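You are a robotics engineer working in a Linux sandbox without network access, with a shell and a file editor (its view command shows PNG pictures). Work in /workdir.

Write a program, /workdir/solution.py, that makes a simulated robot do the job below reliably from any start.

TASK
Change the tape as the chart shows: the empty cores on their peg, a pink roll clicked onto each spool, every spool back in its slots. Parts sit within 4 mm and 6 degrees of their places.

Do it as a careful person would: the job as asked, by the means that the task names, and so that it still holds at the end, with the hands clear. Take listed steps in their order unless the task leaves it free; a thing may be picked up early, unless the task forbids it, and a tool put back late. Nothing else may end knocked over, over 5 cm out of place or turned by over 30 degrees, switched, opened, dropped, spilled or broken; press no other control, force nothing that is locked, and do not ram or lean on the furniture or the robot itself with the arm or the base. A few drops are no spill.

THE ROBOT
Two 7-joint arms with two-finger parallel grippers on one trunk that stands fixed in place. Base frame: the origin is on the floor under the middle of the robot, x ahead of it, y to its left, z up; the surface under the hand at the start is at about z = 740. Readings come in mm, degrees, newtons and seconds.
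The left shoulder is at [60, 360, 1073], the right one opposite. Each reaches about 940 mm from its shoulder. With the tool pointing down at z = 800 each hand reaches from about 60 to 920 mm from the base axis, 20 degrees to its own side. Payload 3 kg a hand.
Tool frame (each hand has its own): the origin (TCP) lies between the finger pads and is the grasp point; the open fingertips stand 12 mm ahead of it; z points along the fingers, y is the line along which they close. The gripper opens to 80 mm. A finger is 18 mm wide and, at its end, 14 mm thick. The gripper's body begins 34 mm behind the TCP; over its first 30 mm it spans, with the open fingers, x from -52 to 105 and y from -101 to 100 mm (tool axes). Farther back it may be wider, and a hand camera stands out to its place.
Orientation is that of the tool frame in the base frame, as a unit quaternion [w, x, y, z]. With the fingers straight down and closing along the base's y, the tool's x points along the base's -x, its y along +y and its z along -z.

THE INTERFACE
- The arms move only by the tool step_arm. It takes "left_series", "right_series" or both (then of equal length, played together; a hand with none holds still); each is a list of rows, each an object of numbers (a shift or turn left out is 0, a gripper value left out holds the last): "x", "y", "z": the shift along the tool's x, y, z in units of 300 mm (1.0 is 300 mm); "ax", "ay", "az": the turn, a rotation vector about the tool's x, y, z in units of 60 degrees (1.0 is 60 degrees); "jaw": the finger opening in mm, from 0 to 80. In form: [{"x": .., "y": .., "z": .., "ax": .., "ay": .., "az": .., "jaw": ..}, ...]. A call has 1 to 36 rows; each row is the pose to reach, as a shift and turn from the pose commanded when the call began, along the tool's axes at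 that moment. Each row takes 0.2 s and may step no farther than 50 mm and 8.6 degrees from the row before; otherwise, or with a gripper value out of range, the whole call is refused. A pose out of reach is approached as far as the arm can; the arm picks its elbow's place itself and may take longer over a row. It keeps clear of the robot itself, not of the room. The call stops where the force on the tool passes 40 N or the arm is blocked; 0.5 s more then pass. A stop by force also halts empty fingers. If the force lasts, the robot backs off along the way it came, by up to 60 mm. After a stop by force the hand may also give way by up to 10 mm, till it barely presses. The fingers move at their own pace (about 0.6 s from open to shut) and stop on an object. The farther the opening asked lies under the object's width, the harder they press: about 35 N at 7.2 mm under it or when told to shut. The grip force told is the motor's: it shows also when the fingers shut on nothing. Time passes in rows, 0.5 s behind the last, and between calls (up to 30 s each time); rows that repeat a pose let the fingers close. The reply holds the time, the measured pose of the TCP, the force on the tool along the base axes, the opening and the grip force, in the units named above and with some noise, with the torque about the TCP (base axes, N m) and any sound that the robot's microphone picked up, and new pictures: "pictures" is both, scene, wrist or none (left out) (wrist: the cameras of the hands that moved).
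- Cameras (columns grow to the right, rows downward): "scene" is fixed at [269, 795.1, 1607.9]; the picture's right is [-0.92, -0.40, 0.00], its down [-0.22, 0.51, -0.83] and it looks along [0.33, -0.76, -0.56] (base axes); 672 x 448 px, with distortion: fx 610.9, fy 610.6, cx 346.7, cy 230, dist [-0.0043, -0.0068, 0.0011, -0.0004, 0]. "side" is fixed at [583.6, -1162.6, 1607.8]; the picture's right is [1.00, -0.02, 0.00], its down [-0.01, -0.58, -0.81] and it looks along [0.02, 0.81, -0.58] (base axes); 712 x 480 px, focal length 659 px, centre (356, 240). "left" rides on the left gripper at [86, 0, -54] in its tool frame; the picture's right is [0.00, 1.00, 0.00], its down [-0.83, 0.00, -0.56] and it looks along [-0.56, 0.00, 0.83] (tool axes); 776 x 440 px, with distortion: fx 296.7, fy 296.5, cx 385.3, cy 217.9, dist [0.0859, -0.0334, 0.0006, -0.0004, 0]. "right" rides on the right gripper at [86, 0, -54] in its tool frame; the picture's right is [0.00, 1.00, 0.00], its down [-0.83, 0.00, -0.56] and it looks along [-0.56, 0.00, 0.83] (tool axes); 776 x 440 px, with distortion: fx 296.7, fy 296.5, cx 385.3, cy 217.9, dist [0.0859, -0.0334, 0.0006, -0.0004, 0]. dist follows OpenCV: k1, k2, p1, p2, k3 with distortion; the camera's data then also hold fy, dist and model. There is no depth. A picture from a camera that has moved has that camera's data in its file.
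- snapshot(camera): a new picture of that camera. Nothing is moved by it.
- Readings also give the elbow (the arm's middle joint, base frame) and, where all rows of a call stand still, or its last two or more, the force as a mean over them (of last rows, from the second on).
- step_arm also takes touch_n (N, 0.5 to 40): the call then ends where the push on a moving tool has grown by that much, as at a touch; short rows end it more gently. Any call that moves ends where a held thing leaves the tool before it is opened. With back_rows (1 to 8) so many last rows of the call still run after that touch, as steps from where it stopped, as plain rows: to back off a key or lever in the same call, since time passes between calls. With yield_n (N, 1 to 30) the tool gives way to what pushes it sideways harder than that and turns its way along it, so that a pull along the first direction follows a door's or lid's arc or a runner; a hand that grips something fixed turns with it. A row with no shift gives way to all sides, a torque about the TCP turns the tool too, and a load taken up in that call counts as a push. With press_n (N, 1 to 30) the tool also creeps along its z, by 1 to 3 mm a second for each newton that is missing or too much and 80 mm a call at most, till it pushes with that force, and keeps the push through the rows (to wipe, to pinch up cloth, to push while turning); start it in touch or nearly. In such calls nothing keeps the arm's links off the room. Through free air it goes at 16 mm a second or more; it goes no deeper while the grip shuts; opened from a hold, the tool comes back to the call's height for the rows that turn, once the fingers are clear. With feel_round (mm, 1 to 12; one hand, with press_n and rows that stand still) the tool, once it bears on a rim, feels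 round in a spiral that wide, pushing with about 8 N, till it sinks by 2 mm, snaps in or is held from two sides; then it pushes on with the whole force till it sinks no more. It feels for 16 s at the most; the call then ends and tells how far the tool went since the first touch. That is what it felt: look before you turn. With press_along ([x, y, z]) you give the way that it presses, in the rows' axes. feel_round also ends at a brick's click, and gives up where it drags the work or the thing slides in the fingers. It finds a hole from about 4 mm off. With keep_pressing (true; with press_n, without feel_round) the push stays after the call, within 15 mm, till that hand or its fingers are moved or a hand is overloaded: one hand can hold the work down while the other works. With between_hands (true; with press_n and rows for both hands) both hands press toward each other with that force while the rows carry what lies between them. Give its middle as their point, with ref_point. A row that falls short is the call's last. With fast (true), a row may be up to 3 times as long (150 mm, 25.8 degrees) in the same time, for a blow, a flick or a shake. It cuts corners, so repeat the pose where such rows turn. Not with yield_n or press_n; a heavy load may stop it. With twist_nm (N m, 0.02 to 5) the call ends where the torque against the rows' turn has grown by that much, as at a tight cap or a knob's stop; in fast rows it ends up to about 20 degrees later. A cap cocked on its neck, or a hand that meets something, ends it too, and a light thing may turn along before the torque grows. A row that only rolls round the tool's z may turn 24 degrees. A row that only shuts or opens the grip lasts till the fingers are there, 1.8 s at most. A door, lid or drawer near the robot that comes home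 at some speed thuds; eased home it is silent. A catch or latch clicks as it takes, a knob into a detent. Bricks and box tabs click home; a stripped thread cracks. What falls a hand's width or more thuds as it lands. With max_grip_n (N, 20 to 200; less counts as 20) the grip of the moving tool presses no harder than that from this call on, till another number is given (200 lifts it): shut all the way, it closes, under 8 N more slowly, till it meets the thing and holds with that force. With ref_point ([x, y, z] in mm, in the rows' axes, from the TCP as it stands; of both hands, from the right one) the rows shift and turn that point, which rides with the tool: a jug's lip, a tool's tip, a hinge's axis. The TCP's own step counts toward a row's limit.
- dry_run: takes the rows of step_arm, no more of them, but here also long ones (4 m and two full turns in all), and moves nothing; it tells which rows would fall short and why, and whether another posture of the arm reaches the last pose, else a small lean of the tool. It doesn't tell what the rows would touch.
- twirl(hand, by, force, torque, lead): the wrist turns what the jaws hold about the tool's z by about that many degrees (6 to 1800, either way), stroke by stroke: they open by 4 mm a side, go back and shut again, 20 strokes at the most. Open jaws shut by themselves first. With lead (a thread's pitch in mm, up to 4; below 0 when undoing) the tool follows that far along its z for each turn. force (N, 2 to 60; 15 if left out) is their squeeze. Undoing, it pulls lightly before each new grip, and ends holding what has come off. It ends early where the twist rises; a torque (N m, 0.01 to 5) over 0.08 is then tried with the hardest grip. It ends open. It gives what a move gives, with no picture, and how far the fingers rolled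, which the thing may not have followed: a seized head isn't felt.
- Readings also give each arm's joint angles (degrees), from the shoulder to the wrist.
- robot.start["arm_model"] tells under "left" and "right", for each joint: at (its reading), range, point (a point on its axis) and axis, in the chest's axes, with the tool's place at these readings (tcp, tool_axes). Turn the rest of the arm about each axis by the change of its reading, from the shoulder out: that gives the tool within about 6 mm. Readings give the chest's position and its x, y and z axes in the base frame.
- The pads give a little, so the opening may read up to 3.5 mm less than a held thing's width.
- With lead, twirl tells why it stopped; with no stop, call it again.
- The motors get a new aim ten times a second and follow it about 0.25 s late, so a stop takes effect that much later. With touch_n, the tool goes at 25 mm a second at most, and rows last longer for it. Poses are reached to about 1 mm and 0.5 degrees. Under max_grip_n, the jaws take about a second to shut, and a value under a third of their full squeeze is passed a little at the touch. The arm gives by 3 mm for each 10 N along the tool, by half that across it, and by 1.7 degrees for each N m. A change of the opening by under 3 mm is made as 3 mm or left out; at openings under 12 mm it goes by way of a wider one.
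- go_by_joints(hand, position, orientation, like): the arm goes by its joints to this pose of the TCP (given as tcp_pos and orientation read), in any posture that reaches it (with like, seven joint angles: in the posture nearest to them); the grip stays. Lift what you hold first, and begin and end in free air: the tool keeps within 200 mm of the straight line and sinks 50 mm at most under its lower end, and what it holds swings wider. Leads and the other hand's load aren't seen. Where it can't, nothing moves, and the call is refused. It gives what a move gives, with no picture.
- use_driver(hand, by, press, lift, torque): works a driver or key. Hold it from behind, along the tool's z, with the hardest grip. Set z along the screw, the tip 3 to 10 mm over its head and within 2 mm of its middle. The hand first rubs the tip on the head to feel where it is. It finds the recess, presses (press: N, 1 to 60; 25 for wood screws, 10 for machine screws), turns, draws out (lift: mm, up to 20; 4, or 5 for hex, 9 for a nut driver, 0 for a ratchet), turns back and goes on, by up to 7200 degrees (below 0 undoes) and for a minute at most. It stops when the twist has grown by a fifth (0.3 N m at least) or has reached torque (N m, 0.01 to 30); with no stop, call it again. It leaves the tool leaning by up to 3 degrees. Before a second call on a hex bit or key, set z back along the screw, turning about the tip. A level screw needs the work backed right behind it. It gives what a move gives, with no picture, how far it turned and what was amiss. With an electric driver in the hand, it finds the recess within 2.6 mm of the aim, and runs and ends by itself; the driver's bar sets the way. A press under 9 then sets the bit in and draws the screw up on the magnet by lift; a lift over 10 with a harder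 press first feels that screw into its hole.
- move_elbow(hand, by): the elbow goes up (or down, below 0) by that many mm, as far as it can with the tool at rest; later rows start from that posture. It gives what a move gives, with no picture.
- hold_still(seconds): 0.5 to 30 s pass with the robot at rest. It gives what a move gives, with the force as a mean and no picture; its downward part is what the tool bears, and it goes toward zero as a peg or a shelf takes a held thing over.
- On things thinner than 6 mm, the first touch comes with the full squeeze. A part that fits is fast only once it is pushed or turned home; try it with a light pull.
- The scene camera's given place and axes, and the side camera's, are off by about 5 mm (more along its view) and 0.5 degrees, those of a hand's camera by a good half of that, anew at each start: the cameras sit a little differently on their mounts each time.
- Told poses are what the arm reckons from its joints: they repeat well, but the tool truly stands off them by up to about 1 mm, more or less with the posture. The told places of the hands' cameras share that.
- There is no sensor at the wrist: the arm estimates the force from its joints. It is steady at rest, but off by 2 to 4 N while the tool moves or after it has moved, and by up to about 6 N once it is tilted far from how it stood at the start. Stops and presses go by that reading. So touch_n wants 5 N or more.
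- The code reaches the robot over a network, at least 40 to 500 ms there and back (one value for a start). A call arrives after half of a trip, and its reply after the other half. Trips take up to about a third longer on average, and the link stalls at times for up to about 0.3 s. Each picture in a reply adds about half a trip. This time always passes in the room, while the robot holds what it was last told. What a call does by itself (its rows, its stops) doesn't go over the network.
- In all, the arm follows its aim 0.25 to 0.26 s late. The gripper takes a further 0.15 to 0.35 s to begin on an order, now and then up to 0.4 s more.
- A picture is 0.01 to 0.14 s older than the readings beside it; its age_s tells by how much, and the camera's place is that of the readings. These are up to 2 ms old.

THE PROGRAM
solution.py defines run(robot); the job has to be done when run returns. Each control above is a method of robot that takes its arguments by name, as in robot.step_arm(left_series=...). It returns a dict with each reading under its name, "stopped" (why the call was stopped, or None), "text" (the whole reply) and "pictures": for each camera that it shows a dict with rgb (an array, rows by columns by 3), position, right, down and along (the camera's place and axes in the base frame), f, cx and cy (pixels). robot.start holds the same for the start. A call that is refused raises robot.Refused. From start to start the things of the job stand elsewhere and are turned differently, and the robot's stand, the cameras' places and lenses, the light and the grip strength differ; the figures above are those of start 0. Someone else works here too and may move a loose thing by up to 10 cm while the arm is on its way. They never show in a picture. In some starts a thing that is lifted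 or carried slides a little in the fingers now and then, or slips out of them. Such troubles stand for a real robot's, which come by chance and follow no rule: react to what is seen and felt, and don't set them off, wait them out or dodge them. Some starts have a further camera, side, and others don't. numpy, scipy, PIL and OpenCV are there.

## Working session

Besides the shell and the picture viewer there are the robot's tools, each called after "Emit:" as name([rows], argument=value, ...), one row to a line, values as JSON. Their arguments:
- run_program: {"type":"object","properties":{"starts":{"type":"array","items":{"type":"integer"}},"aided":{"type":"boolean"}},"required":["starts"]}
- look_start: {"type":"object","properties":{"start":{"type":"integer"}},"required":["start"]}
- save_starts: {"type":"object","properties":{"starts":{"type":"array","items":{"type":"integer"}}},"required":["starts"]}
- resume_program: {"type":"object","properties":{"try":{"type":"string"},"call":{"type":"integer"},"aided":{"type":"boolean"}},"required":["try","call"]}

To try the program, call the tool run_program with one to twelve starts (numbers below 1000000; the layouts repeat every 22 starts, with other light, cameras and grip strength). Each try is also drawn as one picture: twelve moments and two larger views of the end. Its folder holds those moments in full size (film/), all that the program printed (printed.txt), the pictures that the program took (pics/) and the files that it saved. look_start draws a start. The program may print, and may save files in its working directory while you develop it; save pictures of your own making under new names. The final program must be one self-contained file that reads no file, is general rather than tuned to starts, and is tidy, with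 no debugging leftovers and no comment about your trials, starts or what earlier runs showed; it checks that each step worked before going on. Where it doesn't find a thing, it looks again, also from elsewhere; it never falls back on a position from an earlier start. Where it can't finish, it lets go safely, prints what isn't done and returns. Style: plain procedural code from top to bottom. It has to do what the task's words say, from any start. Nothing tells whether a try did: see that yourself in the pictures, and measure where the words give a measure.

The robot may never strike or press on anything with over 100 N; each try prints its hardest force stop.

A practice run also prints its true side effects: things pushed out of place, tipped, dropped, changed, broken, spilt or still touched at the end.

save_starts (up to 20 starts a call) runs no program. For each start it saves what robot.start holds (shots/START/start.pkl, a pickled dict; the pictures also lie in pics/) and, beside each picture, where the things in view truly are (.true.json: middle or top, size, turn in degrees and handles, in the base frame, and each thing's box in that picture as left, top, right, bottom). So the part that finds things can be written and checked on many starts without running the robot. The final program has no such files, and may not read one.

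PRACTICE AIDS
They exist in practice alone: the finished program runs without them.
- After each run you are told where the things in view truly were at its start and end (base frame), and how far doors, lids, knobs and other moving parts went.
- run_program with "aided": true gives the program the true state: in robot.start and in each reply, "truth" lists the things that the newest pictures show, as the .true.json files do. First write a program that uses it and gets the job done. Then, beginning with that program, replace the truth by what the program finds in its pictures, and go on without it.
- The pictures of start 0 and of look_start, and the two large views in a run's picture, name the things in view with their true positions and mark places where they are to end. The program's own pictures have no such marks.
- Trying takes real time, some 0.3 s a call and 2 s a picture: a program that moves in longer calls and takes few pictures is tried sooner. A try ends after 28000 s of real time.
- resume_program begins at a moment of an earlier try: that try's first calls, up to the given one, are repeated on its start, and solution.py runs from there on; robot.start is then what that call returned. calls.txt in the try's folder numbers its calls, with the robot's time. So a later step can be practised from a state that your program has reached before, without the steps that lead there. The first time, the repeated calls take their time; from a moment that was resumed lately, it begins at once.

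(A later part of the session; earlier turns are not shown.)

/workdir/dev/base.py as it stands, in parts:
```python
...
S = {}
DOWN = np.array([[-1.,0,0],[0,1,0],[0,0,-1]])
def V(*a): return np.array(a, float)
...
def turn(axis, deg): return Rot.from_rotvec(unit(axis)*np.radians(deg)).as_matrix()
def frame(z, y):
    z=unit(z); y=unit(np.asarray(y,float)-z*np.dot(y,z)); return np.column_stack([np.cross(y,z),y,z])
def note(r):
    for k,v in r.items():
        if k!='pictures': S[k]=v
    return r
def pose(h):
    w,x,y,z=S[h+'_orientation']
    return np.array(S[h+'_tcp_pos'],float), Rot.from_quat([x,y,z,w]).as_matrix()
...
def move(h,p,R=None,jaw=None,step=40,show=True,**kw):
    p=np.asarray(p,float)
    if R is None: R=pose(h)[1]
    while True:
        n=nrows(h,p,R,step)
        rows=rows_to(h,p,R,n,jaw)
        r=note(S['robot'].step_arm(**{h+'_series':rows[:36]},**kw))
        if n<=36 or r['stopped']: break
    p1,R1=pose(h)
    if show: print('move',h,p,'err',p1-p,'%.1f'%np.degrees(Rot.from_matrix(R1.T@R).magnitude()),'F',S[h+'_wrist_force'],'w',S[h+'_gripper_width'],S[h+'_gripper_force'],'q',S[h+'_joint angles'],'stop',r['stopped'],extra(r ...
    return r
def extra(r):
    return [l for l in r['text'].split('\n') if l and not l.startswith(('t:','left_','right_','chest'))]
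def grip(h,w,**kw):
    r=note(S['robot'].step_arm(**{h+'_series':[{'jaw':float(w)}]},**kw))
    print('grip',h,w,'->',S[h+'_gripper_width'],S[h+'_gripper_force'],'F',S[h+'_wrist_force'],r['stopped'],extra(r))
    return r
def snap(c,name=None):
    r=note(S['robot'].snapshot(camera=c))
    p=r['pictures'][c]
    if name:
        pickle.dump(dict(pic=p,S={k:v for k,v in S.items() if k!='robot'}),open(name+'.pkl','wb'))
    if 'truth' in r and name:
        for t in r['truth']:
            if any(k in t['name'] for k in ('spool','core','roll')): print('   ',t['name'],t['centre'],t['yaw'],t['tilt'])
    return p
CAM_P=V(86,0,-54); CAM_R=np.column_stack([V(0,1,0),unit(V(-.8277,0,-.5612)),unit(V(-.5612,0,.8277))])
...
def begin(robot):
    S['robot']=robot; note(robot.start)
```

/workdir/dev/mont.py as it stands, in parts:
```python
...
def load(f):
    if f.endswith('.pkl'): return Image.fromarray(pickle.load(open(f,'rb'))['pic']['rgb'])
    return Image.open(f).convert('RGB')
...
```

View /tmp/m.png

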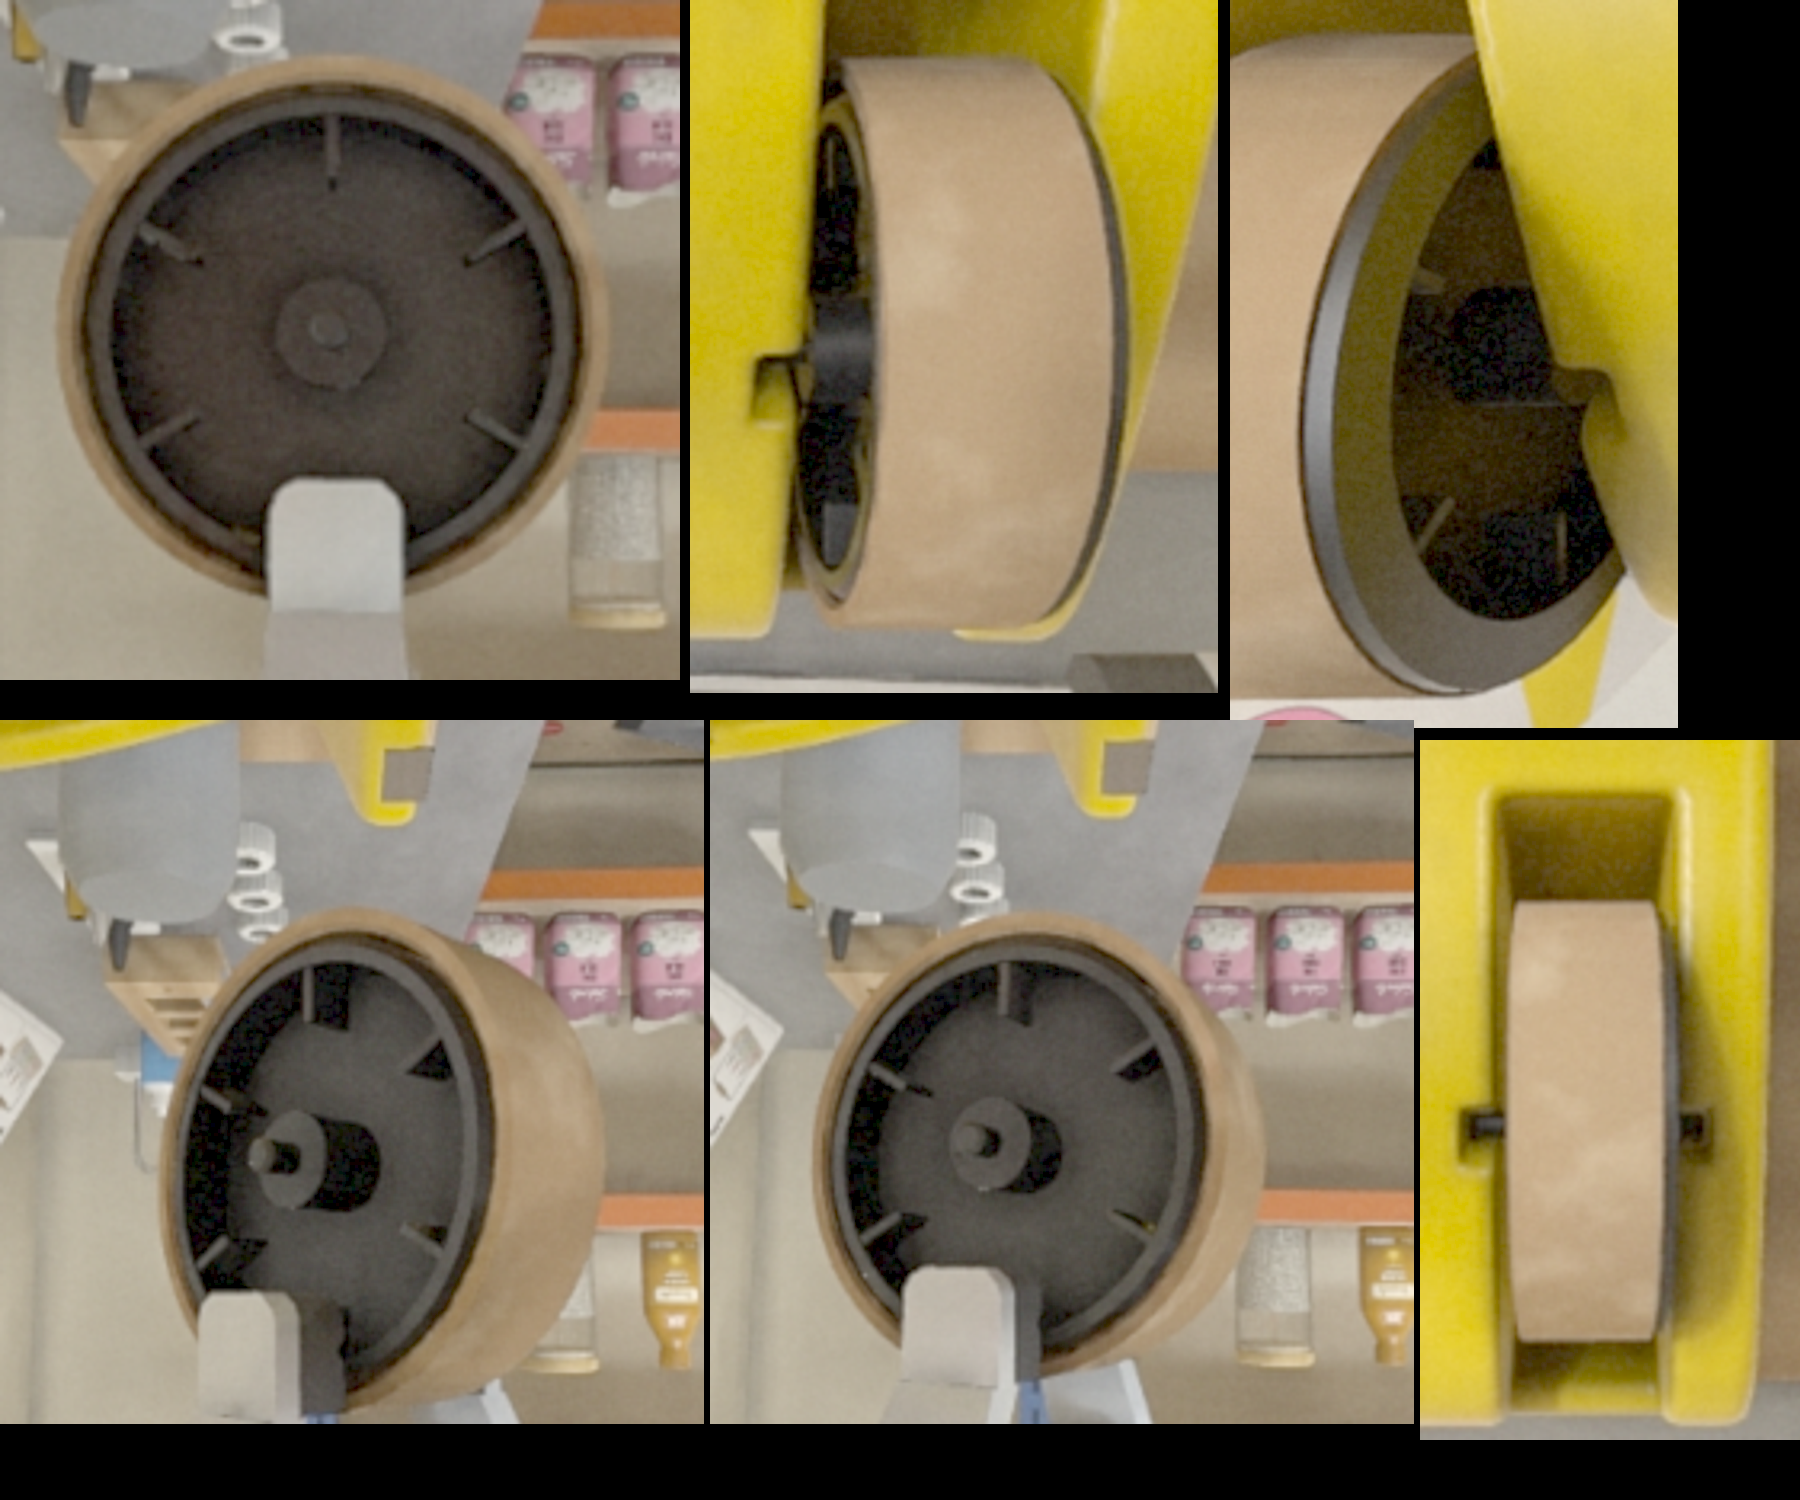

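View /tmp/m2.png

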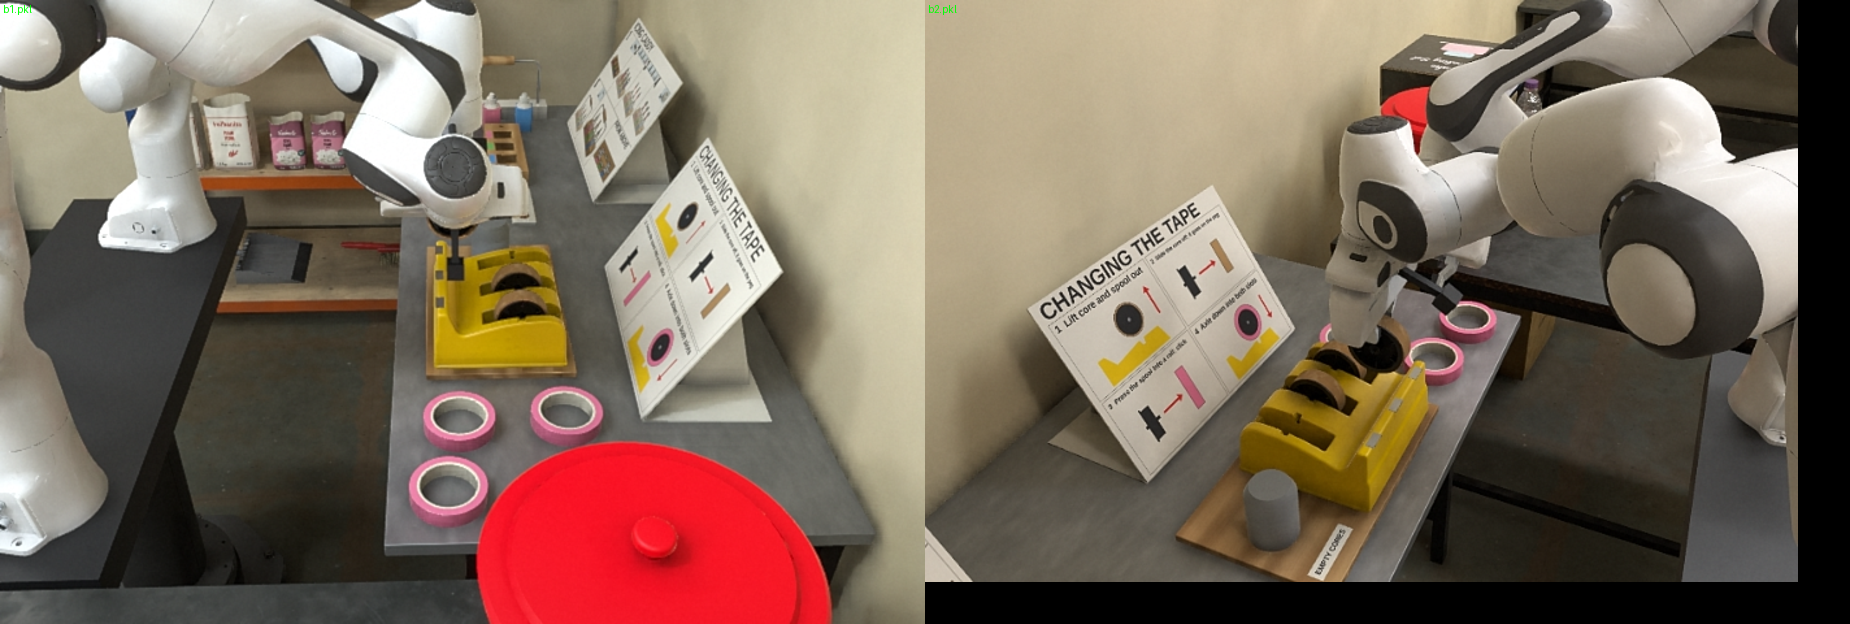

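```bash
cd /workdir/dev && cat >> base.py <<'EOF'
def truth(c='side',names=('spool','core','roll')):
    r=note(S['robot'].snapshot(camera=c))
    out=[t for t in r.get('truth',[]) if any(k in t['name'] for k in names)]
    print('   T:',' | '.join('%s %s y%d t%d'%(t['name'].split()[-1],[int(v) for v in t['centre']],t['yaw'],t['tilt']) for t in out))
    return out
def fine(h,p,R=None,**kw):
    move(h,p,R,show=False,**kw); return move(h,p,R,**kw)
EOF
cat > e2.py <<'EOF'
def run(robot):
    begin(robot)
    LH=frame(V(0,-1,0),V(1,0,0)); print(LH)
    if LH[2,0]>0: LH=frame(V(0,-1,0),V(-1,0,0))
    move('left',V(620,300,1100),DOWN)
    move('left',V(650,250,1020),LH,jaw=30); snap('left','c0'); snap('scene','c1'); snap('side','c2')
    move('right',V(708,-78,1000),DOWN,jaw=50)
    fine('right',V(708,-78,864),DOWN)
    grip('right',0); snap('right','c3')
    move('right',V(708,-78,960),DOWN,step=15)
    fine('right',V(650,-78,1020+39),DOWN); truth()
    fine('left',V(650,0,1020),LH,jaw=24); snap('left','c4')
    fine('left',V(650,-40,1020),LH); snap('left','c5')
    move('left',V(650,-75,1020),LH,step=3,touch_n=6); snap('left','c6'); snap('side','c7'); snap('right','c8'); truth()
EOF
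cat base.py e2.py > ../solution.py
```

```text
(no output)
```

Emit:
run_program(starts=[0], aided=true)

```text
start 0: the program ran to its end; ended at 29 s after 25 calls; force stops 0; side effects: td hub2 is still touched; td old2 is still touched; picture: runs/004_start0/film.png
truly, at the start (base frame, mm): tape spool middle [708.0, 78.0, 825.0], turned 155.0 degrees; empty core middle [708.0, 78.0, 824.0], turned 108.0 degrees; tape spool middle [708.0, 0.0, 825.0], turned 155.0 degrees; empty core middle [708.0, 0.0, 824.0], turned 108.0 degrees; tape spool middle [708.0, -78.0, 825.0], turned 156.0 degrees; empty core middle [708.0, -78.0, 824.0], turned 108.0 degrees; pink tape roll middle [607.0, -237.0, 752.0], turned -7.0 degrees; pink tape roll middle [764.0, -230.0, 752.0], turned 43.0 degrees; pink tape roll middle [589.0, -372.0, 752.0], turned 175.0 degrees; wide tape dispenser middle [676.0, 61.0, 797.0], turned -90.0 degrees; coupler ring middle [656.0, 360.0, 748.0], turned -90.0 degrees; bucket lid middle [753.0, -706.0, 1038.0], turned 0.0 degrees; coupler ring middle [656.0, 420.0, 748.0], turned -90.0 degrees
truly, at the end (base frame, mm): tape spool middle [708.0, 78.0, 825.0], turned 180.0 degrees; empty core middle [708.0, 78.0, 824.0], turned 180.0 degrees; tape spool middle [708.0, 0.0, 825.0], turned 180.0 degrees; empty core middle [708.0, 0.0, 824.0], turned 180.0 degrees; tape spool middle [652.0, -83.0, 1020.0], turned -92.0 degrees; empty core middle [652.0, -83.0, 1019.0], turned -92.0 degrees; pink tape roll middle [607.0, -237.0, 752.0], turned -7.0 degrees; pink tape roll middle [764.0, -230.0, 752.0], turned 43.0 degrees; pink tape roll middle [589.0, -372.0, 752.0], turned 175.0 degrees; wide tape dispenser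 middle [676.0, 61.0, 797.0], turned -90.0 degrees; tape chart middle [979.0, -27.0, 873.0], turned -92.0 degrees
    tape spool [708.0, 78.0, 825.0] 180.0 90
    empty core [708.0, 78.0, 824.0] 180.0 90
    tape spool [708.0, 0.0, 825.0] 180.0 90
    empty core [708.0, 0.0, 824.0] 180.0 90
    tape spool [650.0, -79.0, 1020.0] 87.0 90
    empty core [650.0, -79.0, 1020.0] 88.0 90
    pink tape roll [607.0, -237.0, 752.0] -7.0 0
    pink tape roll [764.0, -230.0, 752.0] 43.0 0
    pink tape roll [589.0, -372.0, 752.0] 175.0 0
move left [ 650.  -75. 1020.] err [ 0.4  5.7 -0.3] 0.0 F [-2.3, -0.9, 1.9] w 23.7 0.1 q [21.3, 33.2, 1.8, 101.0, 105.6, 73.3, -136.7] stop stopped in row 12 (left hand): the force on the tool changed by as much as was asked; the commanded pose now lies on the row's line, as far along as the tool got ["left joints allow a turn about the tool's z of: [70.0, -250.0]", "stopped in row 12 (left hand): the force on the tool changed by as much as was asked; the commanded pose now lies on the row's line, as far along as the tool got"]
    tape spool [708.0, 78.0, 825.0] 180.0 90
    empty core [708.0, 78.0, 824.0] 180.0 90
    tape spool [708.0, 0.0, 825.0] 180.0 90
    empty core [708.0, 0.0, 824.0] 180.0 90
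    tape spool [651.0, -83.0, 1020.0] -96.0 90
    empty core [651.0, -83.0, 1019.0] -96.0 90
    pink tape roll [607.0, -237.0, 752.0] -7.0 0
    pink tape roll [764.0, -230.0, 752.0] 43.0 0
    pink tape roll [589.0, -372.0, 752.0] 175.0 0
    tape spool [708.0, 78.0, 825.0] 180.0 90
    empty core [708.0, 78.0, 824.0] 180.0 90
    tape spool [708.0, 0.0, 825.0] 180.0 90
    empty core [708.0, 0.0, 824.0] 180.0 90
    tape spool [651.0, -83.0, 1020.0] -95.0 90
    empty core [651.0, -83.0, 1019.0] -95.0 90
    pink tape roll [607.0, -237.0, 752.0] -7.0 0
    pink tape roll [764.0, -230.0, 752.0] 43.0 0
    pink tape roll [589.0, -372.0, 752.0] 175.0 0
    tape spool [708.0, 78.0, 825.0] 180.0 90
    empty core [708.0, 78.0, 824.0] 180.0 90
    tape spool [708.0, 0.0, 825.0] 180.0 90
    empty core [708.0, 0.0, 824.0] 180.0 90
    tape spool [651.0, -83.0, 1020.0] -93.0 90
    empty core [651.0, -83.0, 1019.0] -94.0 90
    pink tape roll [607.0, -237.0, 752.0] -7.0 0
    pink tape roll [764.0, -230.0, 752.0] 43.0 0
    pink tape roll [589.0, -372.0, 752.0] 175.0 0
   T: spool [708, 78, 825] y180 t90 | core [708, 78, 824] y180 t90 | spool [708, 0, 825] y180 t90 | core [708, 0, 824] y180 t90 | spool [652, -83, 1020] y-92 t90 | core [652, -83, 1019] y-93 t90 | roll [607, -237, 752] y-7 t0 | roll [764, -230, 752] y43 t0 | roll [589, -372, 752] y175 t0
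```

```bash
cd /workdir/runs/004_start0; grep -v "^    " printed.txt | cut -c1-230; python3 /workdir/dev/mont.py c2.pkl c3.pkl c4.pkl c5.pkl c6.pkl c7.pkl -g 0.7; cat calls.txt | tail -8
```

```text
[[ 0.  1.  0.]
 [ 0.  0. -1.]
 [-1.  0.  0.]]
move left [ 620.  300. 1100.] err [-0.2  0.1  1. ] 0.2 F [-1.1, -0.8, 1.0] w 80.0 0.0 q [13.2, 1.5, -7.2, 112.3, 0.4, 66.3, 5.8] stop None ["left joints allow a turn about the tool's z of: [210.0, -110.0]"]
move left [ 650.  250. 1020.] err [ 0.3  0.4 -0.2] 0.3 F [-1.6, -1.2, 2.1] w 29.6 0.2 q [-0.7, 28.3, -11.1, 109.8, 85.7, 100.7, -138.6] stop None ["left joints allow a turn about the tool's z of: [70.0, -250.0]"]
move right [ 708.  -78. 1000.] err [-0.1  0.5  0.3] 0.2 F [-0.2, -1.5, -0.6] w 50.1 0.0 q [16.7, 32.3, 8.8, 83.3, -5.3, 65.0, 26.4] stop None ["right joints allow a turn about the tool's z of: [100.0, -250.0]"]
move right [708. -78. 864.] err [-0.3 -0.7 -0.6] 0.0 F [-1.6, -0.1, -1.0] w 50.1 0.0 q [17.3, 41.9, 7.6, 88.4, -6.6, 50.1, 27.2] stop None ["right joints allow a turn about the tool's z of: [120.0, -260.0]"]
grip right 0 -> 25.5 35.0 F [-1.4, -0.5, -0.9] None ["right joints allow a turn about the tool's z of: [120.0, -260.0]"]
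move right [708. -78. 960.] err [-0.5  0.2  0. ] 0.0 F [-1.4, -0.9, -2.1] w 25.5 35.4 q [17.0, 34.2, 8.3, 86.3, -5.4, 59.9, 26.5] stop None ["right joints allow a turn about the tool's z of: [100.0, -250.0]"]
move right [ 650.  -78. 1059.] err [ 0.2 -0.7 -0.4] 0.2 F [-1.5, 0.9, -1.4] w 25.5 34.8 q [17.1, 19.3, 9.7, 94.7, -3.4, 66.2, 27.6] stop None ["right joints allow a turn about the tool's z of: [90.0, -260.0]"]
   T: spool [708, 78, 825] y180 t90 | core [708, 78, 824] y180 t90 | spool [708, 0, 825] y180 t90 | core [708, 0, 824] y180 t90 | spool [650, -80, 1020] y88 t90 | core [650, -80, 1020] y90 t90 | roll [607, -237, 752] y-7 t0 | roll
move left [ 650.    0. 1020.] err [-0.4  0.1 -0.5] 0.0 F [-2.8, 0.2, 2.2] w 23.7 0.0 q [15.8, 29.7, 0.4, 106.8, 101.6, 78.9, -137.7] stop None ["left joints allow a turn about the tool's z of: [70.0, -250.0]"]
move left [ 650.  -40. 1020.] err [0.2 0.5 0.1] 0.2 F [-3.6, -0.7, 2.2] w 23.7 0.0 q [18.1, 31.5, 2.2, 103.7, 103.6, 75.3, -137.2] stop None ["left joints allow a turn about the tool's z of: [70.0, -250.0]"]
move left [ 650.  -75. 1020.] err [ 0.4  5.7 -0.3] 0.0 F [-2.3, -0.9, 1.9] w 23.7 0.1 q [21.3, 33.2, 1.8, 101.0, 105.6, 73.3, -136.7] stop stopped in row 12 (left hand): the force on the tool changed by as much as was asked; the c
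   T: spool [708, 78, 825] y180 t90 | core [708, 78, 824] y180 t90 | spool [708, 0, 825] y180 t90 | core [708, 0, 824] y180 t90 | spool [652, -83, 1020] y-92 t90 | core [652, -83, 1019] y-93 t90 | roll [607, -237, 752] y-7 t0 | ro
18 23.0 s step_arm
19 23.9 s step_arm
20 24.1 s snapshot
21 27.5 s step_arm
22 27.7 s snapshot
23 28.0 s snapshot
24 28.3 s snapshot
25 28.6 s snapshot
```

View /tmp/m.png

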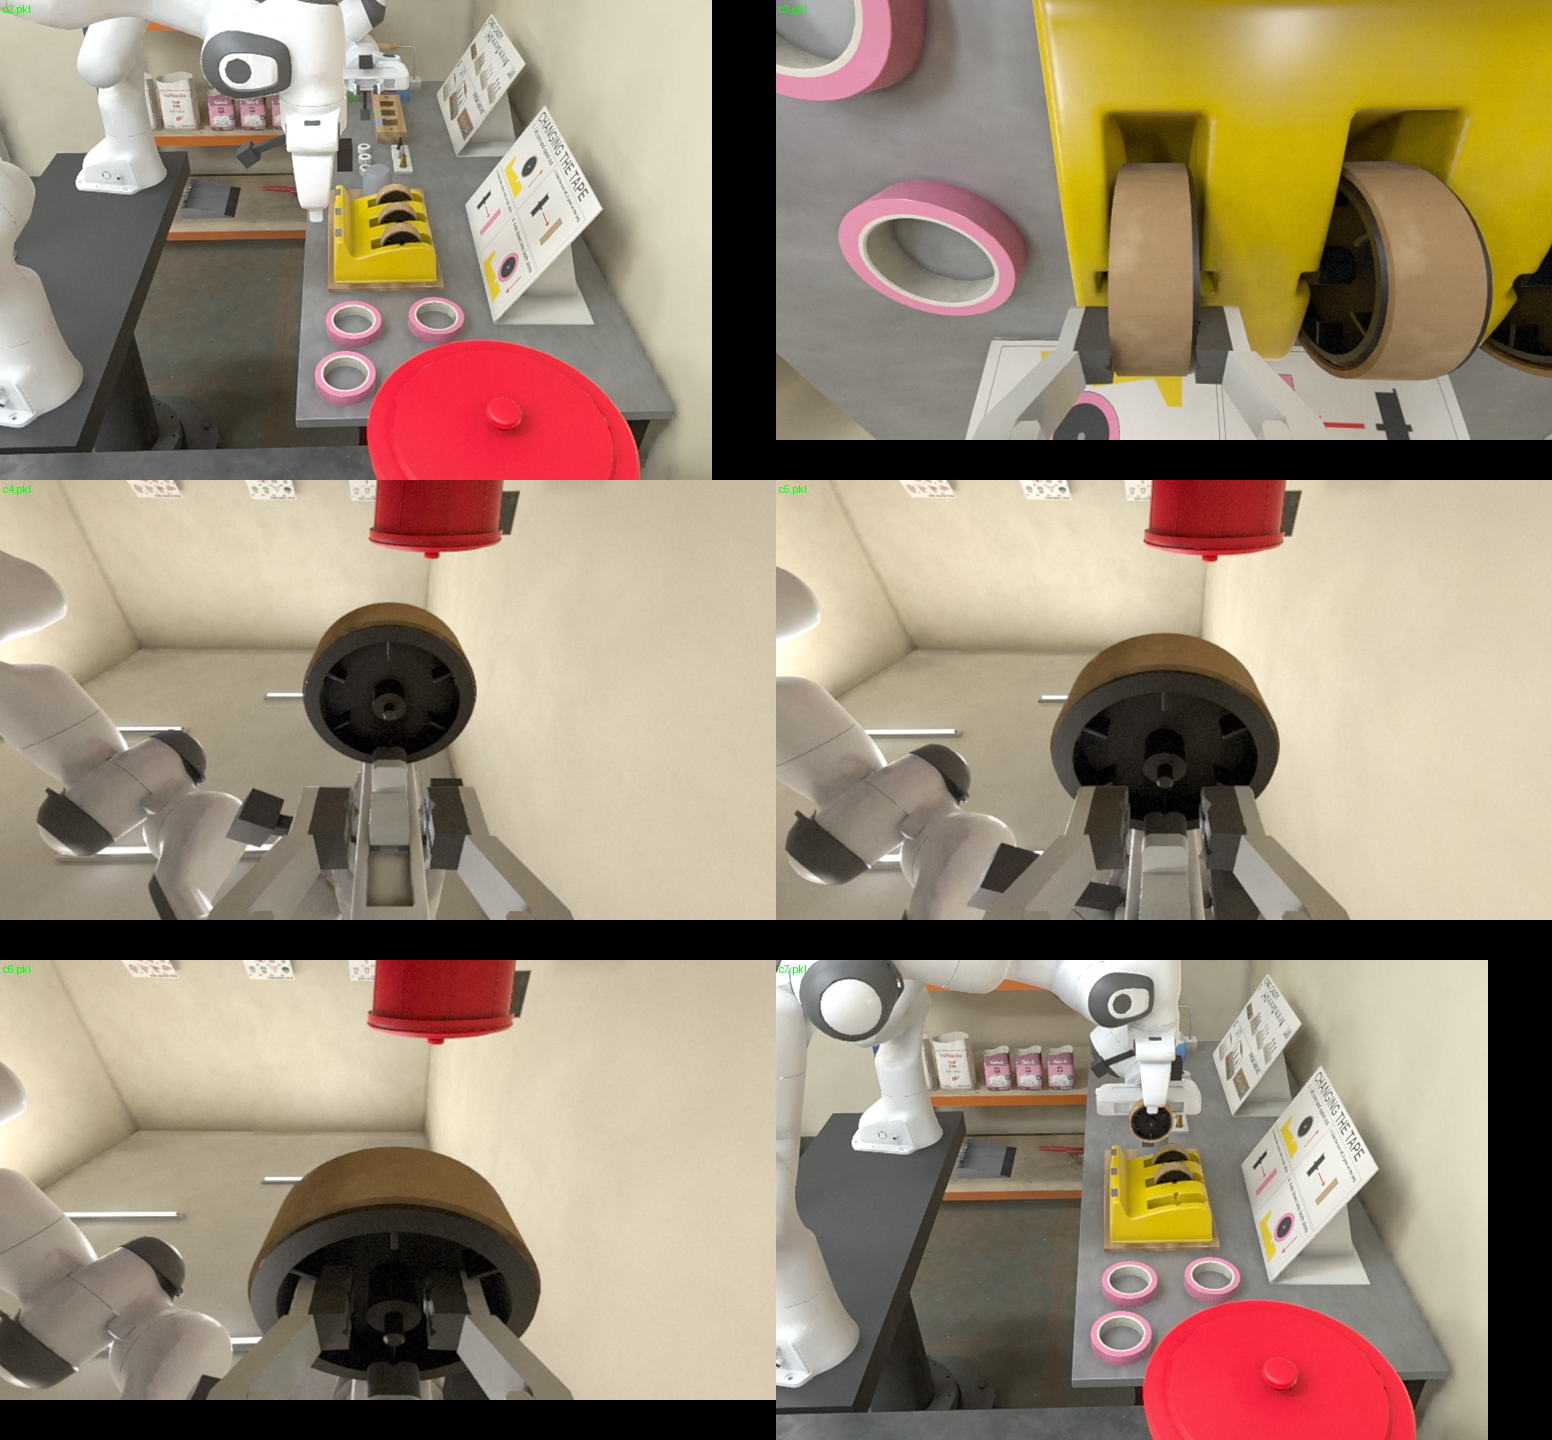

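```bash
cd /workdir/dev && cat > e3.py <<'EOF'
def run(robot):
    begin(robot)
    p,LH=pose('left')
    move('left',p+V(0,4,0)); grip('left',0); truth()
    grip('right',50); truth()
    move('right',V(650,-78,1130),DOWN); move('right',V(560,-400,1130),DOWN); truth(); snap('left','d0')
    # tilt down low over the table
    c=V(760,-370,830)
    p,LH=pose('left')
    move('right',V(400,-500,1130),DOWN)
    move('left',V(640,-200,1000),LH); truth()
    for a in (10,20,30,40,50,60):
        move('left',V(690,-310,900),turn(V(1,0,0),a)@LH); truth()
    snap('left','d1'); snap('side','d2')
EOF
cat base.py e3.py > ../solution.py
```

```text
(no output)
```

Emit:
resume_program(try="runs/004_start0", call=25, aided=true)

```text
start 0: the program ran to its end; ended at 50 s after 26 calls; force stops 0; side effects: td hub2 is still touched; picture: runs/005_start0/film.png
truly, at the start (base frame, mm): tape spool middle [708.0, 78.0, 825.0], turned 155.0 degrees; empty core middle [708.0, 78.0, 824.0], turned 108.0 degrees; tape spool middle [708.0, 0.0, 825.0], turned 155.0 degrees; empty core middle [708.0, 0.0, 824.0], turned 108.0 degrees; tape spool middle [708.0, -78.0, 825.0], turned 156.0 degrees; empty core middle [708.0, -78.0, 824.0], turned 108.0 degrees; pink tape roll middle [607.0, -237.0, 752.0], turned -7.0 degrees; pink tape roll middle [764.0, -230.0, 752.0], turned 43.0 degrees; pink tape roll middle [589.0, -372.0, 752.0], turned 175.0 degrees; wide tape dispenser middle [676.0, 61.0, 797.0], turned -90.0 degrees; coupler ring middle [656.0, 360.0, 748.0], turned -90.0 degrees; bucket lid middle [753.0, -706.0, 1038.0], turned 0.0 degrees; coupler ring middle [656.0, 420.0, 748.0], turned -90.0 degrees
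truly, at the end (base frame, mm): tape spool middle [708.0, 78.0, 825.0], turned 180.0 degrees; empty core middle [708.0, 78.0, 824.0], turned 180.0 degrees; tape spool middle [708.0, 0.0, 825.0], turned 180.0 degrees; empty core middle [708.0, 0.0, 824.0], turned 180.0 degrees; tape spool middle [680.0, -321.0, 898.0], turned 92.0 degrees; empty core middle [680.0, -321.0, 897.0], turned 92.0 degrees; pink tape roll middle [607.0, -237.0, 752.0], turned -7.0 degrees; pink tape roll middle [764.0, -230.0, 752.0], turned 43.0 degrees; pink tape roll middle [589.0, -372.0, 752.0], turned 175.0 degrees; wide tape dispenser middle [676.0, 61.0, 797.0], turned -90.0 degrees; red bucket middle [753.0, -706.0, 888.0], turned 0.0 degrees; tape chart middle [979.0, -27.0, 873.0], turned -92.0 degrees; bucket lid middle [753.0, -706.0, 1038.0], turned 0.0 degrees; large fountain tier middle [210.0, -630.0, 779.0], turned 180.0 degrees
; short by 3.0 mm and 3.0 degrees)', "left joints allow a turn about the tool's z of: [110.0, -220.0]"]
   T: spool [708, 78, 825] y180 t90 | core [708, 78, 824] y180 t90 | spool [708, 0, 825] y180 t90 | core [708, 0, 824] y180 t90 | spool [682, -321, 900] y93 t107 | core [682, -321, 899] y93 t107 | roll [607, -237, 752] y-7 t0 | roll [764, -230, 752] y43 t0 | roll [589, -372, 752] y175 t0
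move left [ 690. -310.  900.] err [-9.4  5.6  3.9] 29.8 F [-1.0, -0.5, 1.1] w 14.7 35.5 q [44.1, 85.2, -12.4, 22.5, 90.9, 48.3, -95.3] stop None ['left hand out of reach, approached as far as the arm can: row 1 (row 1: the arm is stretched; short by 3.0 mm and 3.0 degrees)', "left joints allow a turn about the tool's z of: [110.0, -210.0]"]
   T: spool [708, 78, 825] y180 t90 | core [708, 78, 824] y180 t90 | spool [708, 0, 825] y180 t90 | core [708, 0, 824] y180 t90 | spool [681, -321, 898] y92 t110 | core [681, -321, 898] y93 t110 | roll [607, -237, 752] y-7 t0 | roll [764, -230, 752] y43 t0 | roll [589, -372, 752] y175 t0
move left [ 690. -310.  900.] err [-10.1   5.    4.4] 37.6 F [-0.8, -0.7, 0.8] w 14.7 34.9 q [44.7, 84.5, -13.9, 23.1, 89.2, 48.2, -93.2] stop None ['left hand out of reach, approached as far as the arm can: row 1 (row 1: the arm is stretched; short by 3.0 mm and 6.0 degrees)', "left joints allow a turn about the tool's z of: [110.0, -210.0]"]
   T: spool [708, 78, 825] y180 t90 | core [708, 78, 824] y180 t90 | spool [708, 0, 825] y180 t90 | core [708, 0, 824] y180 t90 | spool [680, -321, 898] y92 t112 | core [680, -321, 897] y92 t112 | roll [607, -237, 752] y-7 t0 | roll [764, -230, 752] y43 t0 | roll [589, -372, 752] y175 t0
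    tape spool [708.0, 78.0, 825.0] 180.0 90
    empty core [708.0, 78.0, 824.0] 180.0 90
    tape spool [708.0, 0.0, 825.0] 180.0 90
    empty core [708.0, 0.0, 824.0] 180.0 90
    tape spool [680.0, -321.0, 898.0] 92.0 112
    empty core [680.0, -321.0, 897.0] 92.0 112
    pink tape roll [607.0, -237.0, 752.0] -7.0 0
    pink tape roll [764.0, -230.0, 752.0] 43.0 0
    pink tape roll [589.0, -372.0, 752.0] 175.0 0
    tape spool [708.0, 78.0, 825.0] 180.0 90
    empty core [708.0, 78.0, 824.0] 180.0 90
    tape spool [708.0, 0.0, 825.0] 180.0 90
    empty core [708.0, 0.0, 824.0] 180.0 90
    tape spool [680.0, -321.0, 898.0] 92.0 112
    empty core [680.0, -321.0, 897.0] 92.0 112
    pink tape roll [607.0, -237.0, 752.0] -7.0 0
    pink tape roll [764.0, -230.0, 752.0] 43.0 0
    pink tape roll [589.0, -372.0, 752.0] 175.0 0
```

```bash
cd /workdir/runs/005_start0; grep -v "^    " printed.txt | cut -c1-200 | head -12; cat calls.txt | sed -n 24,40p
cd /workdir/dev; python3 - <<'EOF'
s=open('base.py').read()
s=s.replace("""    if 'truth' in r and name:
        for t in r['truth']:
            if any(k in t['name'] for k in ('spool','core','roll')): print('   ',t['name'],t['centre'],t['yaw'],t['tilt'])
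""","")
s=s.replace("""not l.startswith(('t:','left_','right_','chest'))]""","""not l.startswith(('t:','left_','right_','chest','left joints','right joints','stopped in'))]""")
s=s.replace("""    print('   T:',' | '.join('%s %s y%d t%d'%(t['name'].split()[-1],[int(v) for v in t['centre']],t['yaw'],t['tilt']) for t in out))""",
"""    seen=S.setdefault('seen',set()); L=['%s %s t%d'%(t['name'].split()[-1],[int(v) for v in t['centre']],t['tilt']) for t in out]
    print('   T:',' | '.join(l+' y%d'%t['yaw'] for l,t in zip(L,out) if l not in seen)); S['seen']=set(L)""")
s=s.replace("'stop',r['stopped']","'stop',(r['stopped'] or '')[:70]")
open('base.py','w').write(s)
EOF
cat > tri.py <<'EOF'
import pickle, numpy as np, cv2
np.set_printoptions(precision=2, suppress=True, linewidth=160)
def P(f): return pickle.load(open(f,'rb'))['pic']
def K(p): return np.array([[p['f'],0,p['cx']],[0,p.get('fy',p['f']),p['cy']],[0,0,1.]]), np.array(p.get('dist',np.zeros(5)),float)
def ray(p,uv):
    k,d=K(p); n=cv2.undistortPoints(np.array(uv,float).reshape(-1,1,2),k,d).reshape(-1,2)
    r=n[:,:1]*p['right']+n[:,1:]*p['down']+p['along']; return r/np.linalg.norm(r,axis=1,keepdims=True)
def proj(p,X):
    k,d=K(p); X=np.atleast_2d(X)-p['position']; C=np.c_[X@p['right'],X@p['down'],X@p['along']]
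    return cv2.projectPoints(C.astype(float),np.zeros(3),np.zeros(3),k,d)[0].reshape(-1,2)
def tri(obs):
    A=np.zeros((3,3));b=np.zeros(3)
    for p,uv in obs:
        r=ray(p,uv)[0];M=np.eye(3)-np.outer(r,r);A+=M;b+=M@p['position']
    X=np.linalg.solve(A,b); return X,[np.round(proj(p,X)[0]-uv,1) for p,uv in obs]
def hit(p,uv,z,axis=2):
    r=ray(p,uv); t=(z-p['position'][axis])/r[:,axis]; return p['position']+t[:,None]*r
EOF
python3 - <<'EOF'
import sys; sys.path.insert(0,'/workdir/dev')
from tri import *
import os; os.chdir('/workdir/runs/003_start0')
a={i:P(f'a{i}.pkl') for i in range(9)}
print('peg top',tri([(a[0],(563,100)),(a[4],(590,142)),(a[5],(330,140)),(a[3],(588,156))]))
for z in (846,850,854): print(z,hit(a[5],[(268,135),(391,150),(330,80),(335,201)],z))
print('board corner',tri([(a[0],(545,193)),(a[4],(572,273)),(a[5],(422,237)),(a[1],(598,250))]))
print('well corner',tri([(a[0],(362,53)),(a[4],(362,104)),(a[1],(348,82)),(a[2],(440,80))]))
print('well corner',tri([(a[0],(415,53)),(a[4],(415,104)),(a[1],(428,82)),(a[2],(533,80))]))
print('slot',tri([(a[0],(356,146)),(a[4],(353,199)),(a[1],(341,222)),(a[2],(419,223))]))
EOF
```

```text
move left [ 650.1  -65.4 1019.9] err [-0.8  0.3 -0.5] 0.0 F [-3.0, -0.7, 2.2] w 23.7 0.1 q [21.0, 32.8, 1.7, 101.7, 105.5, 73.6, -136.9] stop None ["left joints allow a turn about the tool's z of: [70
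grip left 0 -> 14.7 34.3 F [0.0, -1.2, 2.6] None ["left joints allow a turn about the tool's z of: [70.0, -250.0]"]
   T: spool [708, 78, 825] y180 t90 | core [708, 78, 824] y180 t90 | spool [708, 0, 825] y180 t90 | core [708, 0, 824] y180 t90 | spool [650, -83, 1020] y-173 t90 | core [650, -82, 1019] y-172 t90 | r
grip right 50 -> 50.4 0.1 F [-1.6, 0.0, -1.3] None ["right joints allow a turn about the tool's z of: [90.0, -260.0]"]
   T: spool [708, 78, 825] y180 t90 | core [708, 78, 824] y180 t90 | spool [708, 0, 825] y180 t90 | core [708, 0, 824] y180 t90 | spool [650, -83, 1020] y-173 t90 | core [650, -83, 1019] y-173 t90 | r
move right [ 650.  -78. 1130.] err [-0.4  0.   0.5] 0.4 F [0.4, 0.2, -0.5] w 50.4 0.0 q [17.4, 17.5, 9.8, 86.8, -3.4, 75.9, 27.6] stop None ["right joints allow a turn about the tool's z of: [90.0, -2
move right [ 560. -400. 1130.] err [-0.2  0.5 -0.7] 0.4 F [-0.7, 0.1, 0.0] w 50.4 0.1 q [0.5, -10.1, -4.9, 121.2, -0.5, 69.0, -4.2] stop None ["right joints allow a turn about the tool's z of: [120.0,
   T: spool [708, 78, 825] y180 t90 | core [708, 78, 824] y180 t90 | spool [708, 0, 825] y180 t90 | core [708, 0, 824] y180 t90 | spool [650, -83, 1020] y-173 t90 | core [649, -83, 1019] y-174 t90 | r
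move right [ 400. -500. 1130.] err [-0.4  0.2 -0.5] 0.2 F [0.1, 0.6, -0.9] w 50.4 0.0 q [-7.3, -35.6, -12.7, 143.0, -7.8, 71.9, -15.2] stop None ["right joints allow a turn about the tool's z of: [200
move left [ 640. -200. 1000.] err [-0.7  0.3  1.1] 0.0 F [-3.9, -0.6, 1.6] w 14.7 35.1 q [29.4, 43.9, 6.7, 85.7, 110.3, 61.5, -136.1] stop None ["left joints allow a turn about the tool's z of: [70.0,
   T: spool [708, 78, 825] y180 t90 | core [708, 78, 824] y180 t90 | spool [708, 0, 825] y180 t90 | core [708, 0, 824] y180 t90 | spool [639, -218, 1001] y-175 t90 | core [639, -217, 1000] y-176 t90 |
move left [ 690. -310.  900.] err [-4.7  9.2  7.8] 0.9 F [-2.1, -0.8, 1.5] w 14.7 35.2 q [40.6, 83.9, -1.1, 26.3, 96.5, 49.6, -109.0] stop None ['left hand out of reach, approached as far as the arm c
24 28.3 s snapshot
25 28.6 s snapshot
26 29.6 s step_arm
27 31.0 s step_arm
28 31.2 s snapshot
29 32.4 s step_arm
30 32.6 s snapshot
31 33.8 s step_arm
32 36.3 s step_arm
33 36.5 s snapshot
34 36.8 s snapshot
35 38.6 s step_arm
36 40.1 s step_arm
37 40.3 s snapshot
38 42.4 s step_arm
39 42.6 s snapshot
40 43.7 s step_arm
peg top (array([669.13, 195.96, 845.63]), [array([ 3.5, -2.8]), array([-1.3, -0.3]), array([0.5, 1.9]), array([-4.6,  2.6])])
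846 [[666.28 169.38 846.  ]
 [672.58 222.89 846.  ]
 [644.22 198.55 846.  ]
 [699.46 195.04 846.  ]]
850 [[664.92 170.96 850.  ]
 [671.02 222.81 850.  ]
 [643.54 199.23 850.  ]
 [697.07 195.83 850.  ]]
854 [[663.56 172.55 854.  ]
 [669.47 222.74 854.  ]
 [642.87 199.91 854.  ]
 [694.68 196.62 854.  ]]
board corner (array([788.08, 254.74, 760.29]), [array([-1.1,  0.1]), array([-0.5, -1.4]), array([ 1.1, -0.5]), array([0.5, 2.1])])
well corner (array([644.86,  62.41, 820.9 ]), [array([-0.7, -0.9]), array([-0.7,  0.7]), array([ 1. , -0.6]), array([1.1, 0.8])])
well corner (array([644.7 ,  96.82, 824.42]), [array([-2.4, -0.5]), array([-0.4, -0.2]), array([5.8, 0.6]), array([-1.5,  0.6])])
slot (array([704.37,  56.33, 836.41]), [array([-0.2,  0.2]), array([-0.9, -0. ]), array([ 1.1, -0.5]), array([0.5, 0.2])])
```

```bash
cd /workdir/dev && cat > e4.py <<'EOF'
def run(robot):
    begin(robot)
    p,LH=pose('left')
    move('left',V(670,100,1020),LH); truth()
    move('left',V(670,196,1000),turn(V(1,0,0),20)@LH); truth()
    move('left',V(670,196,940),turn(V(1,0,0),30)@LH); truth()
    for a in (40,50,60,70,80,90):
        move('left',V(670,196,930-(a-40)*0.8),turn(V(1,0,0),a)@LH); truth()
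    robot.hold_still(seconds=2); truth()
    snap('left','d1'); snap('side','d2'); snap('scene','d3')
EOF
cat base.py e4.py > ../solution.py
```

```text
(no output)
```

Emit:
resume_program(try="runs/005_start0", call=34, aided=true)

```text
start 0: the program ran to its end; ended at 55 s after 23 calls; force stops 0; side effects: td hub2 is still touched; picture: runs/006_start0/film.png
truly, at the start (base frame, mm): tape spool middle [708.0, 78.0, 825.0], turned 155.0 degrees; empty core middle [708.0, 78.0, 824.0], turned 108.0 degrees; tape spool middle [708.0, 0.0, 825.0], turned 155.0 degrees; empty core middle [708.0, 0.0, 824.0], turned 108.0 degrees; tape spool middle [708.0, -78.0, 825.0], turned 156.0 degrees; empty core middle [708.0, -78.0, 824.0], turned 108.0 degrees; pink tape roll middle [607.0, -237.0, 752.0], turned -7.0 degrees; pink tape roll middle [764.0, -230.0, 752.0], turned 43.0 degrees; pink tape roll middle [589.0, -372.0, 752.0], turned 175.0 degrees; wide tape dispenser middle [676.0, 61.0, 797.0], turned -90.0 degrees; coupler ring middle [656.0, 360.0, 748.0], turned -90.0 degrees; bucket lid middle [753.0, -706.0, 1038.0], turned 0.0 degrees; coupler ring middle [656.0, 420.0, 748.0], turned -90.0 degrees
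truly, at the end (base frame, mm): tape spool middle [708.0, 77.0, 825.0], turned 2.0 degrees; empty core middle [708.0, 77.0, 824.0], turned 2.0 degrees; tape spool middle [708.0, 0.0, 825.0], turned 180.0 degrees; empty core middle [708.0, 0.0, 824.0], turned 180.0 degrees; tape spool middle [670.0, 195.0, 872.0], turned 91.0 degrees; empty core middle [646.0, 125.0, 836.0], turned 92.0 degrees; pink tape roll middle [607.0, -237.0, 752.0], turned -7.0 degrees; pink tape roll middle [764.0, -230.0, 752.0], turned 43.0 degrees; pink tape roll middle [589.0, -372.0, 752.0], turned 175.0 degrees; wide tape dispenser middle [676.0, 61.0, 797.0], turned -90.0 degrees; gold icing tip middle [756.0, 375.0, 767.0], turned -90.0 degrees; silver icing tip middle [756.0, 425.0, 767.0], turned -90.0 degrees; nozzle stand middle [756.0, 425.0, 751.0], turned -90.0 degrees; black icing tip middle [756.0, 475.0, 767.0], turned -90.0 degrees; bucket lid middle [753.0, -706.0, 1038.0], turned 0.0 degrees; tape chart middle [979.0, -27.0, 873.0], turned -92.0 degrees
move left [ 670.  100. 1020.] err [0.5 0.2 1.1] 0.3 F [-1.9, -0.1, 0.1] w 14.7 34.8 q [9.0, 29.9, -4.1, 106.5, 95.0, 87.8, -136.4] stop  []
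   T: spool [708, 78, 825] t90 y180 | core [708, 78, 824] t90 y180 | spool [708, 0, 825] t90 y180 | core [708, 0, 824] t90 y180 | spool [671, 83, 1022] t90 y-179 | core [671, 83, 1021] t90 y-179 | roll [607, -237, 752] t0 y-7 | roll [764, -230, 752] t0 y43 | roll [589, -372, 752] t0 y175
move left [ 670.  196. 1000.] err [ 0.4  0.1 -0.2] 0.1 F [-3.6, -0.2, 1.3] w 14.7 34.3 q [8.5, 25.1, -11.1, 108.0, 77.5, 80.8, -131.9] stop  []
   T: spool [670, 179, 995] t110 y92 | core [670, 180, 994] t110 y93
move left [670. 196. 940.] err [-0.3  0.4 -0.3] 0.2 F [-1.7, -0.5, 0.5] w 14.7 34.6 q [13.5, 28.3, -13.8, 108.5, 74.1, 72.3, -133.1] stop  []
   T: spool [670, 180, 932] t120 y92 | core [670, 176, 930] t115 y92
move left [670. 196. 930.] err [0.8 0.  0.2] 0.3 F [-1.6, -0.3, 1.3] w 14.7 34.9 q [17.4, 27.1, -15.2, 108.9, 67.6, 64.9, -128.5] stop  []
   T: spool [670, 181, 919] t130 y92 | core [670, 178, 917] t125 y92
move left [670. 196. 922.] err [-0.7  0.   1.1] 0.5 F [0.3, 0.4, 1.1] w 14.7 35.1 q [22.1, 26.0, -17.0, 109.7, 59.2, 57.8, -122.4] stop  []
   T: spool [708, 77, 825] t90 y2 | core [708, 77, 824] t90 y2 | spool [669, 184, 910] t140 y91 | core [646, 125, 836] t168 y92
move left [670. 196. 914.] err [ 0.8  0.1 -0.5] 0.5 F [0.6, -0.5, 1.0] w 14.7 35.5 q [26.4, 26.3, -18.9, 109.8, 51.3, 52.3, -115.2] stop  []
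   T: spool [671, 186, 898] t149 y91
move left [670. 196. 906.] err [-0.8 -0.3  0. ] 0.6 F [0.0, 0.0, 0.9] w 14.7 34.6 q [31.5, 26.8, -21.8, 110.0, 40.9, 48.3, -107.1] stop  []
   T: spool [669, 189, 890] t160 y90
move left [670. 196. 898.] err [ 0.1  0.5 -0.1] 0.4 F [-0.7, 0.3, 0.4] w 14.7 34.9 q [38.9, 28.9, -27.6, 109.4, 31.6, 46.5, -97.8] stop  []
   T: spool [670, 192, 880] t170 y91
move left [670. 196. 890.] err [ 0.3 -0.5  0.1] 0.4 F [0.3, 0.1, 1.6] w 14.7 35.1 q [44.1, 31.6, -31.5, 107.8, 22.3, 47.0, -89.0] stop  []
   T: spool [670, 195, 872] t180 y91
   T:
```

```bash
cd /workdir/dev && cat > e5.py <<'EOF'
def run(robot):
    begin(robot)
    p,LH=pose('left')
    RH=turn(V(1,0,0),90)@DOWN
    fine('left',V(650,0,1020),LH); truth()
    c=pose('left')[0]+V(0,-17.5,-0.7)
    move('right',V(630,-200,1060),turn(V(1,0,0),45)@DOWN,jaw=80)
    fine('right',c+V(-24,-80,0),RH); snap('right','f0'); snap('left','f1')
    fine('right',c+V(-24,-40,0),RH); snap('right','f2')
    move('right',c+V(-24,-5,0),RH,step=5); truth(); snap('right','f3')
    grip('right',0,max_grip_n=20); truth(); snap('right','f4')
    move('right',c+V(-24,-60,0),RH,step=5); truth(); snap('right','f5')
    move('left',V(650,330,1100),LH)
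    move('right',V(646,60,1000),DOWN); truth()
    fine('right',V(646,196,900),DOWN); truth(); snap('right','f6')
    move('right',V(646,196,840),DOWN,step=10); truth()
    grip('right',80); truth(); snap('right','f7')
    move('right',V(646,196,1000),DOWN); truth(); snap('right','f8')
    move('right',V(650,-200,1000),DOWN,jaw=40)
    move('left',V(650,0,1020),LH)
    G=turn(V(0,0,1),90)@DOWN
    move('right',V(764-45,-230,900),G); snap('right','f9')
    fine('right',V(764-45,-230,790),G)
    move('right',V(764-45,-230,764+12-8),G,step=10)
    grip('right',0,max_grip_n=200); truth(); snap('right','g0')
    move('right',V(764-45,-230,900),G,step=20); truth(); snap('right','g1')
    move('right',V(650,-200,1065),turn(V(1,0,0),45)@turn(V(0,0,1),45)@DOWN); truth()
    fine('right',V(650,-100,1065),RH); truth(); snap('right','g2'); snap('left','g3'); snap('side','g4')
EOF
cat base.py e5.py > ../solution.py
```

```text
(no output)
```

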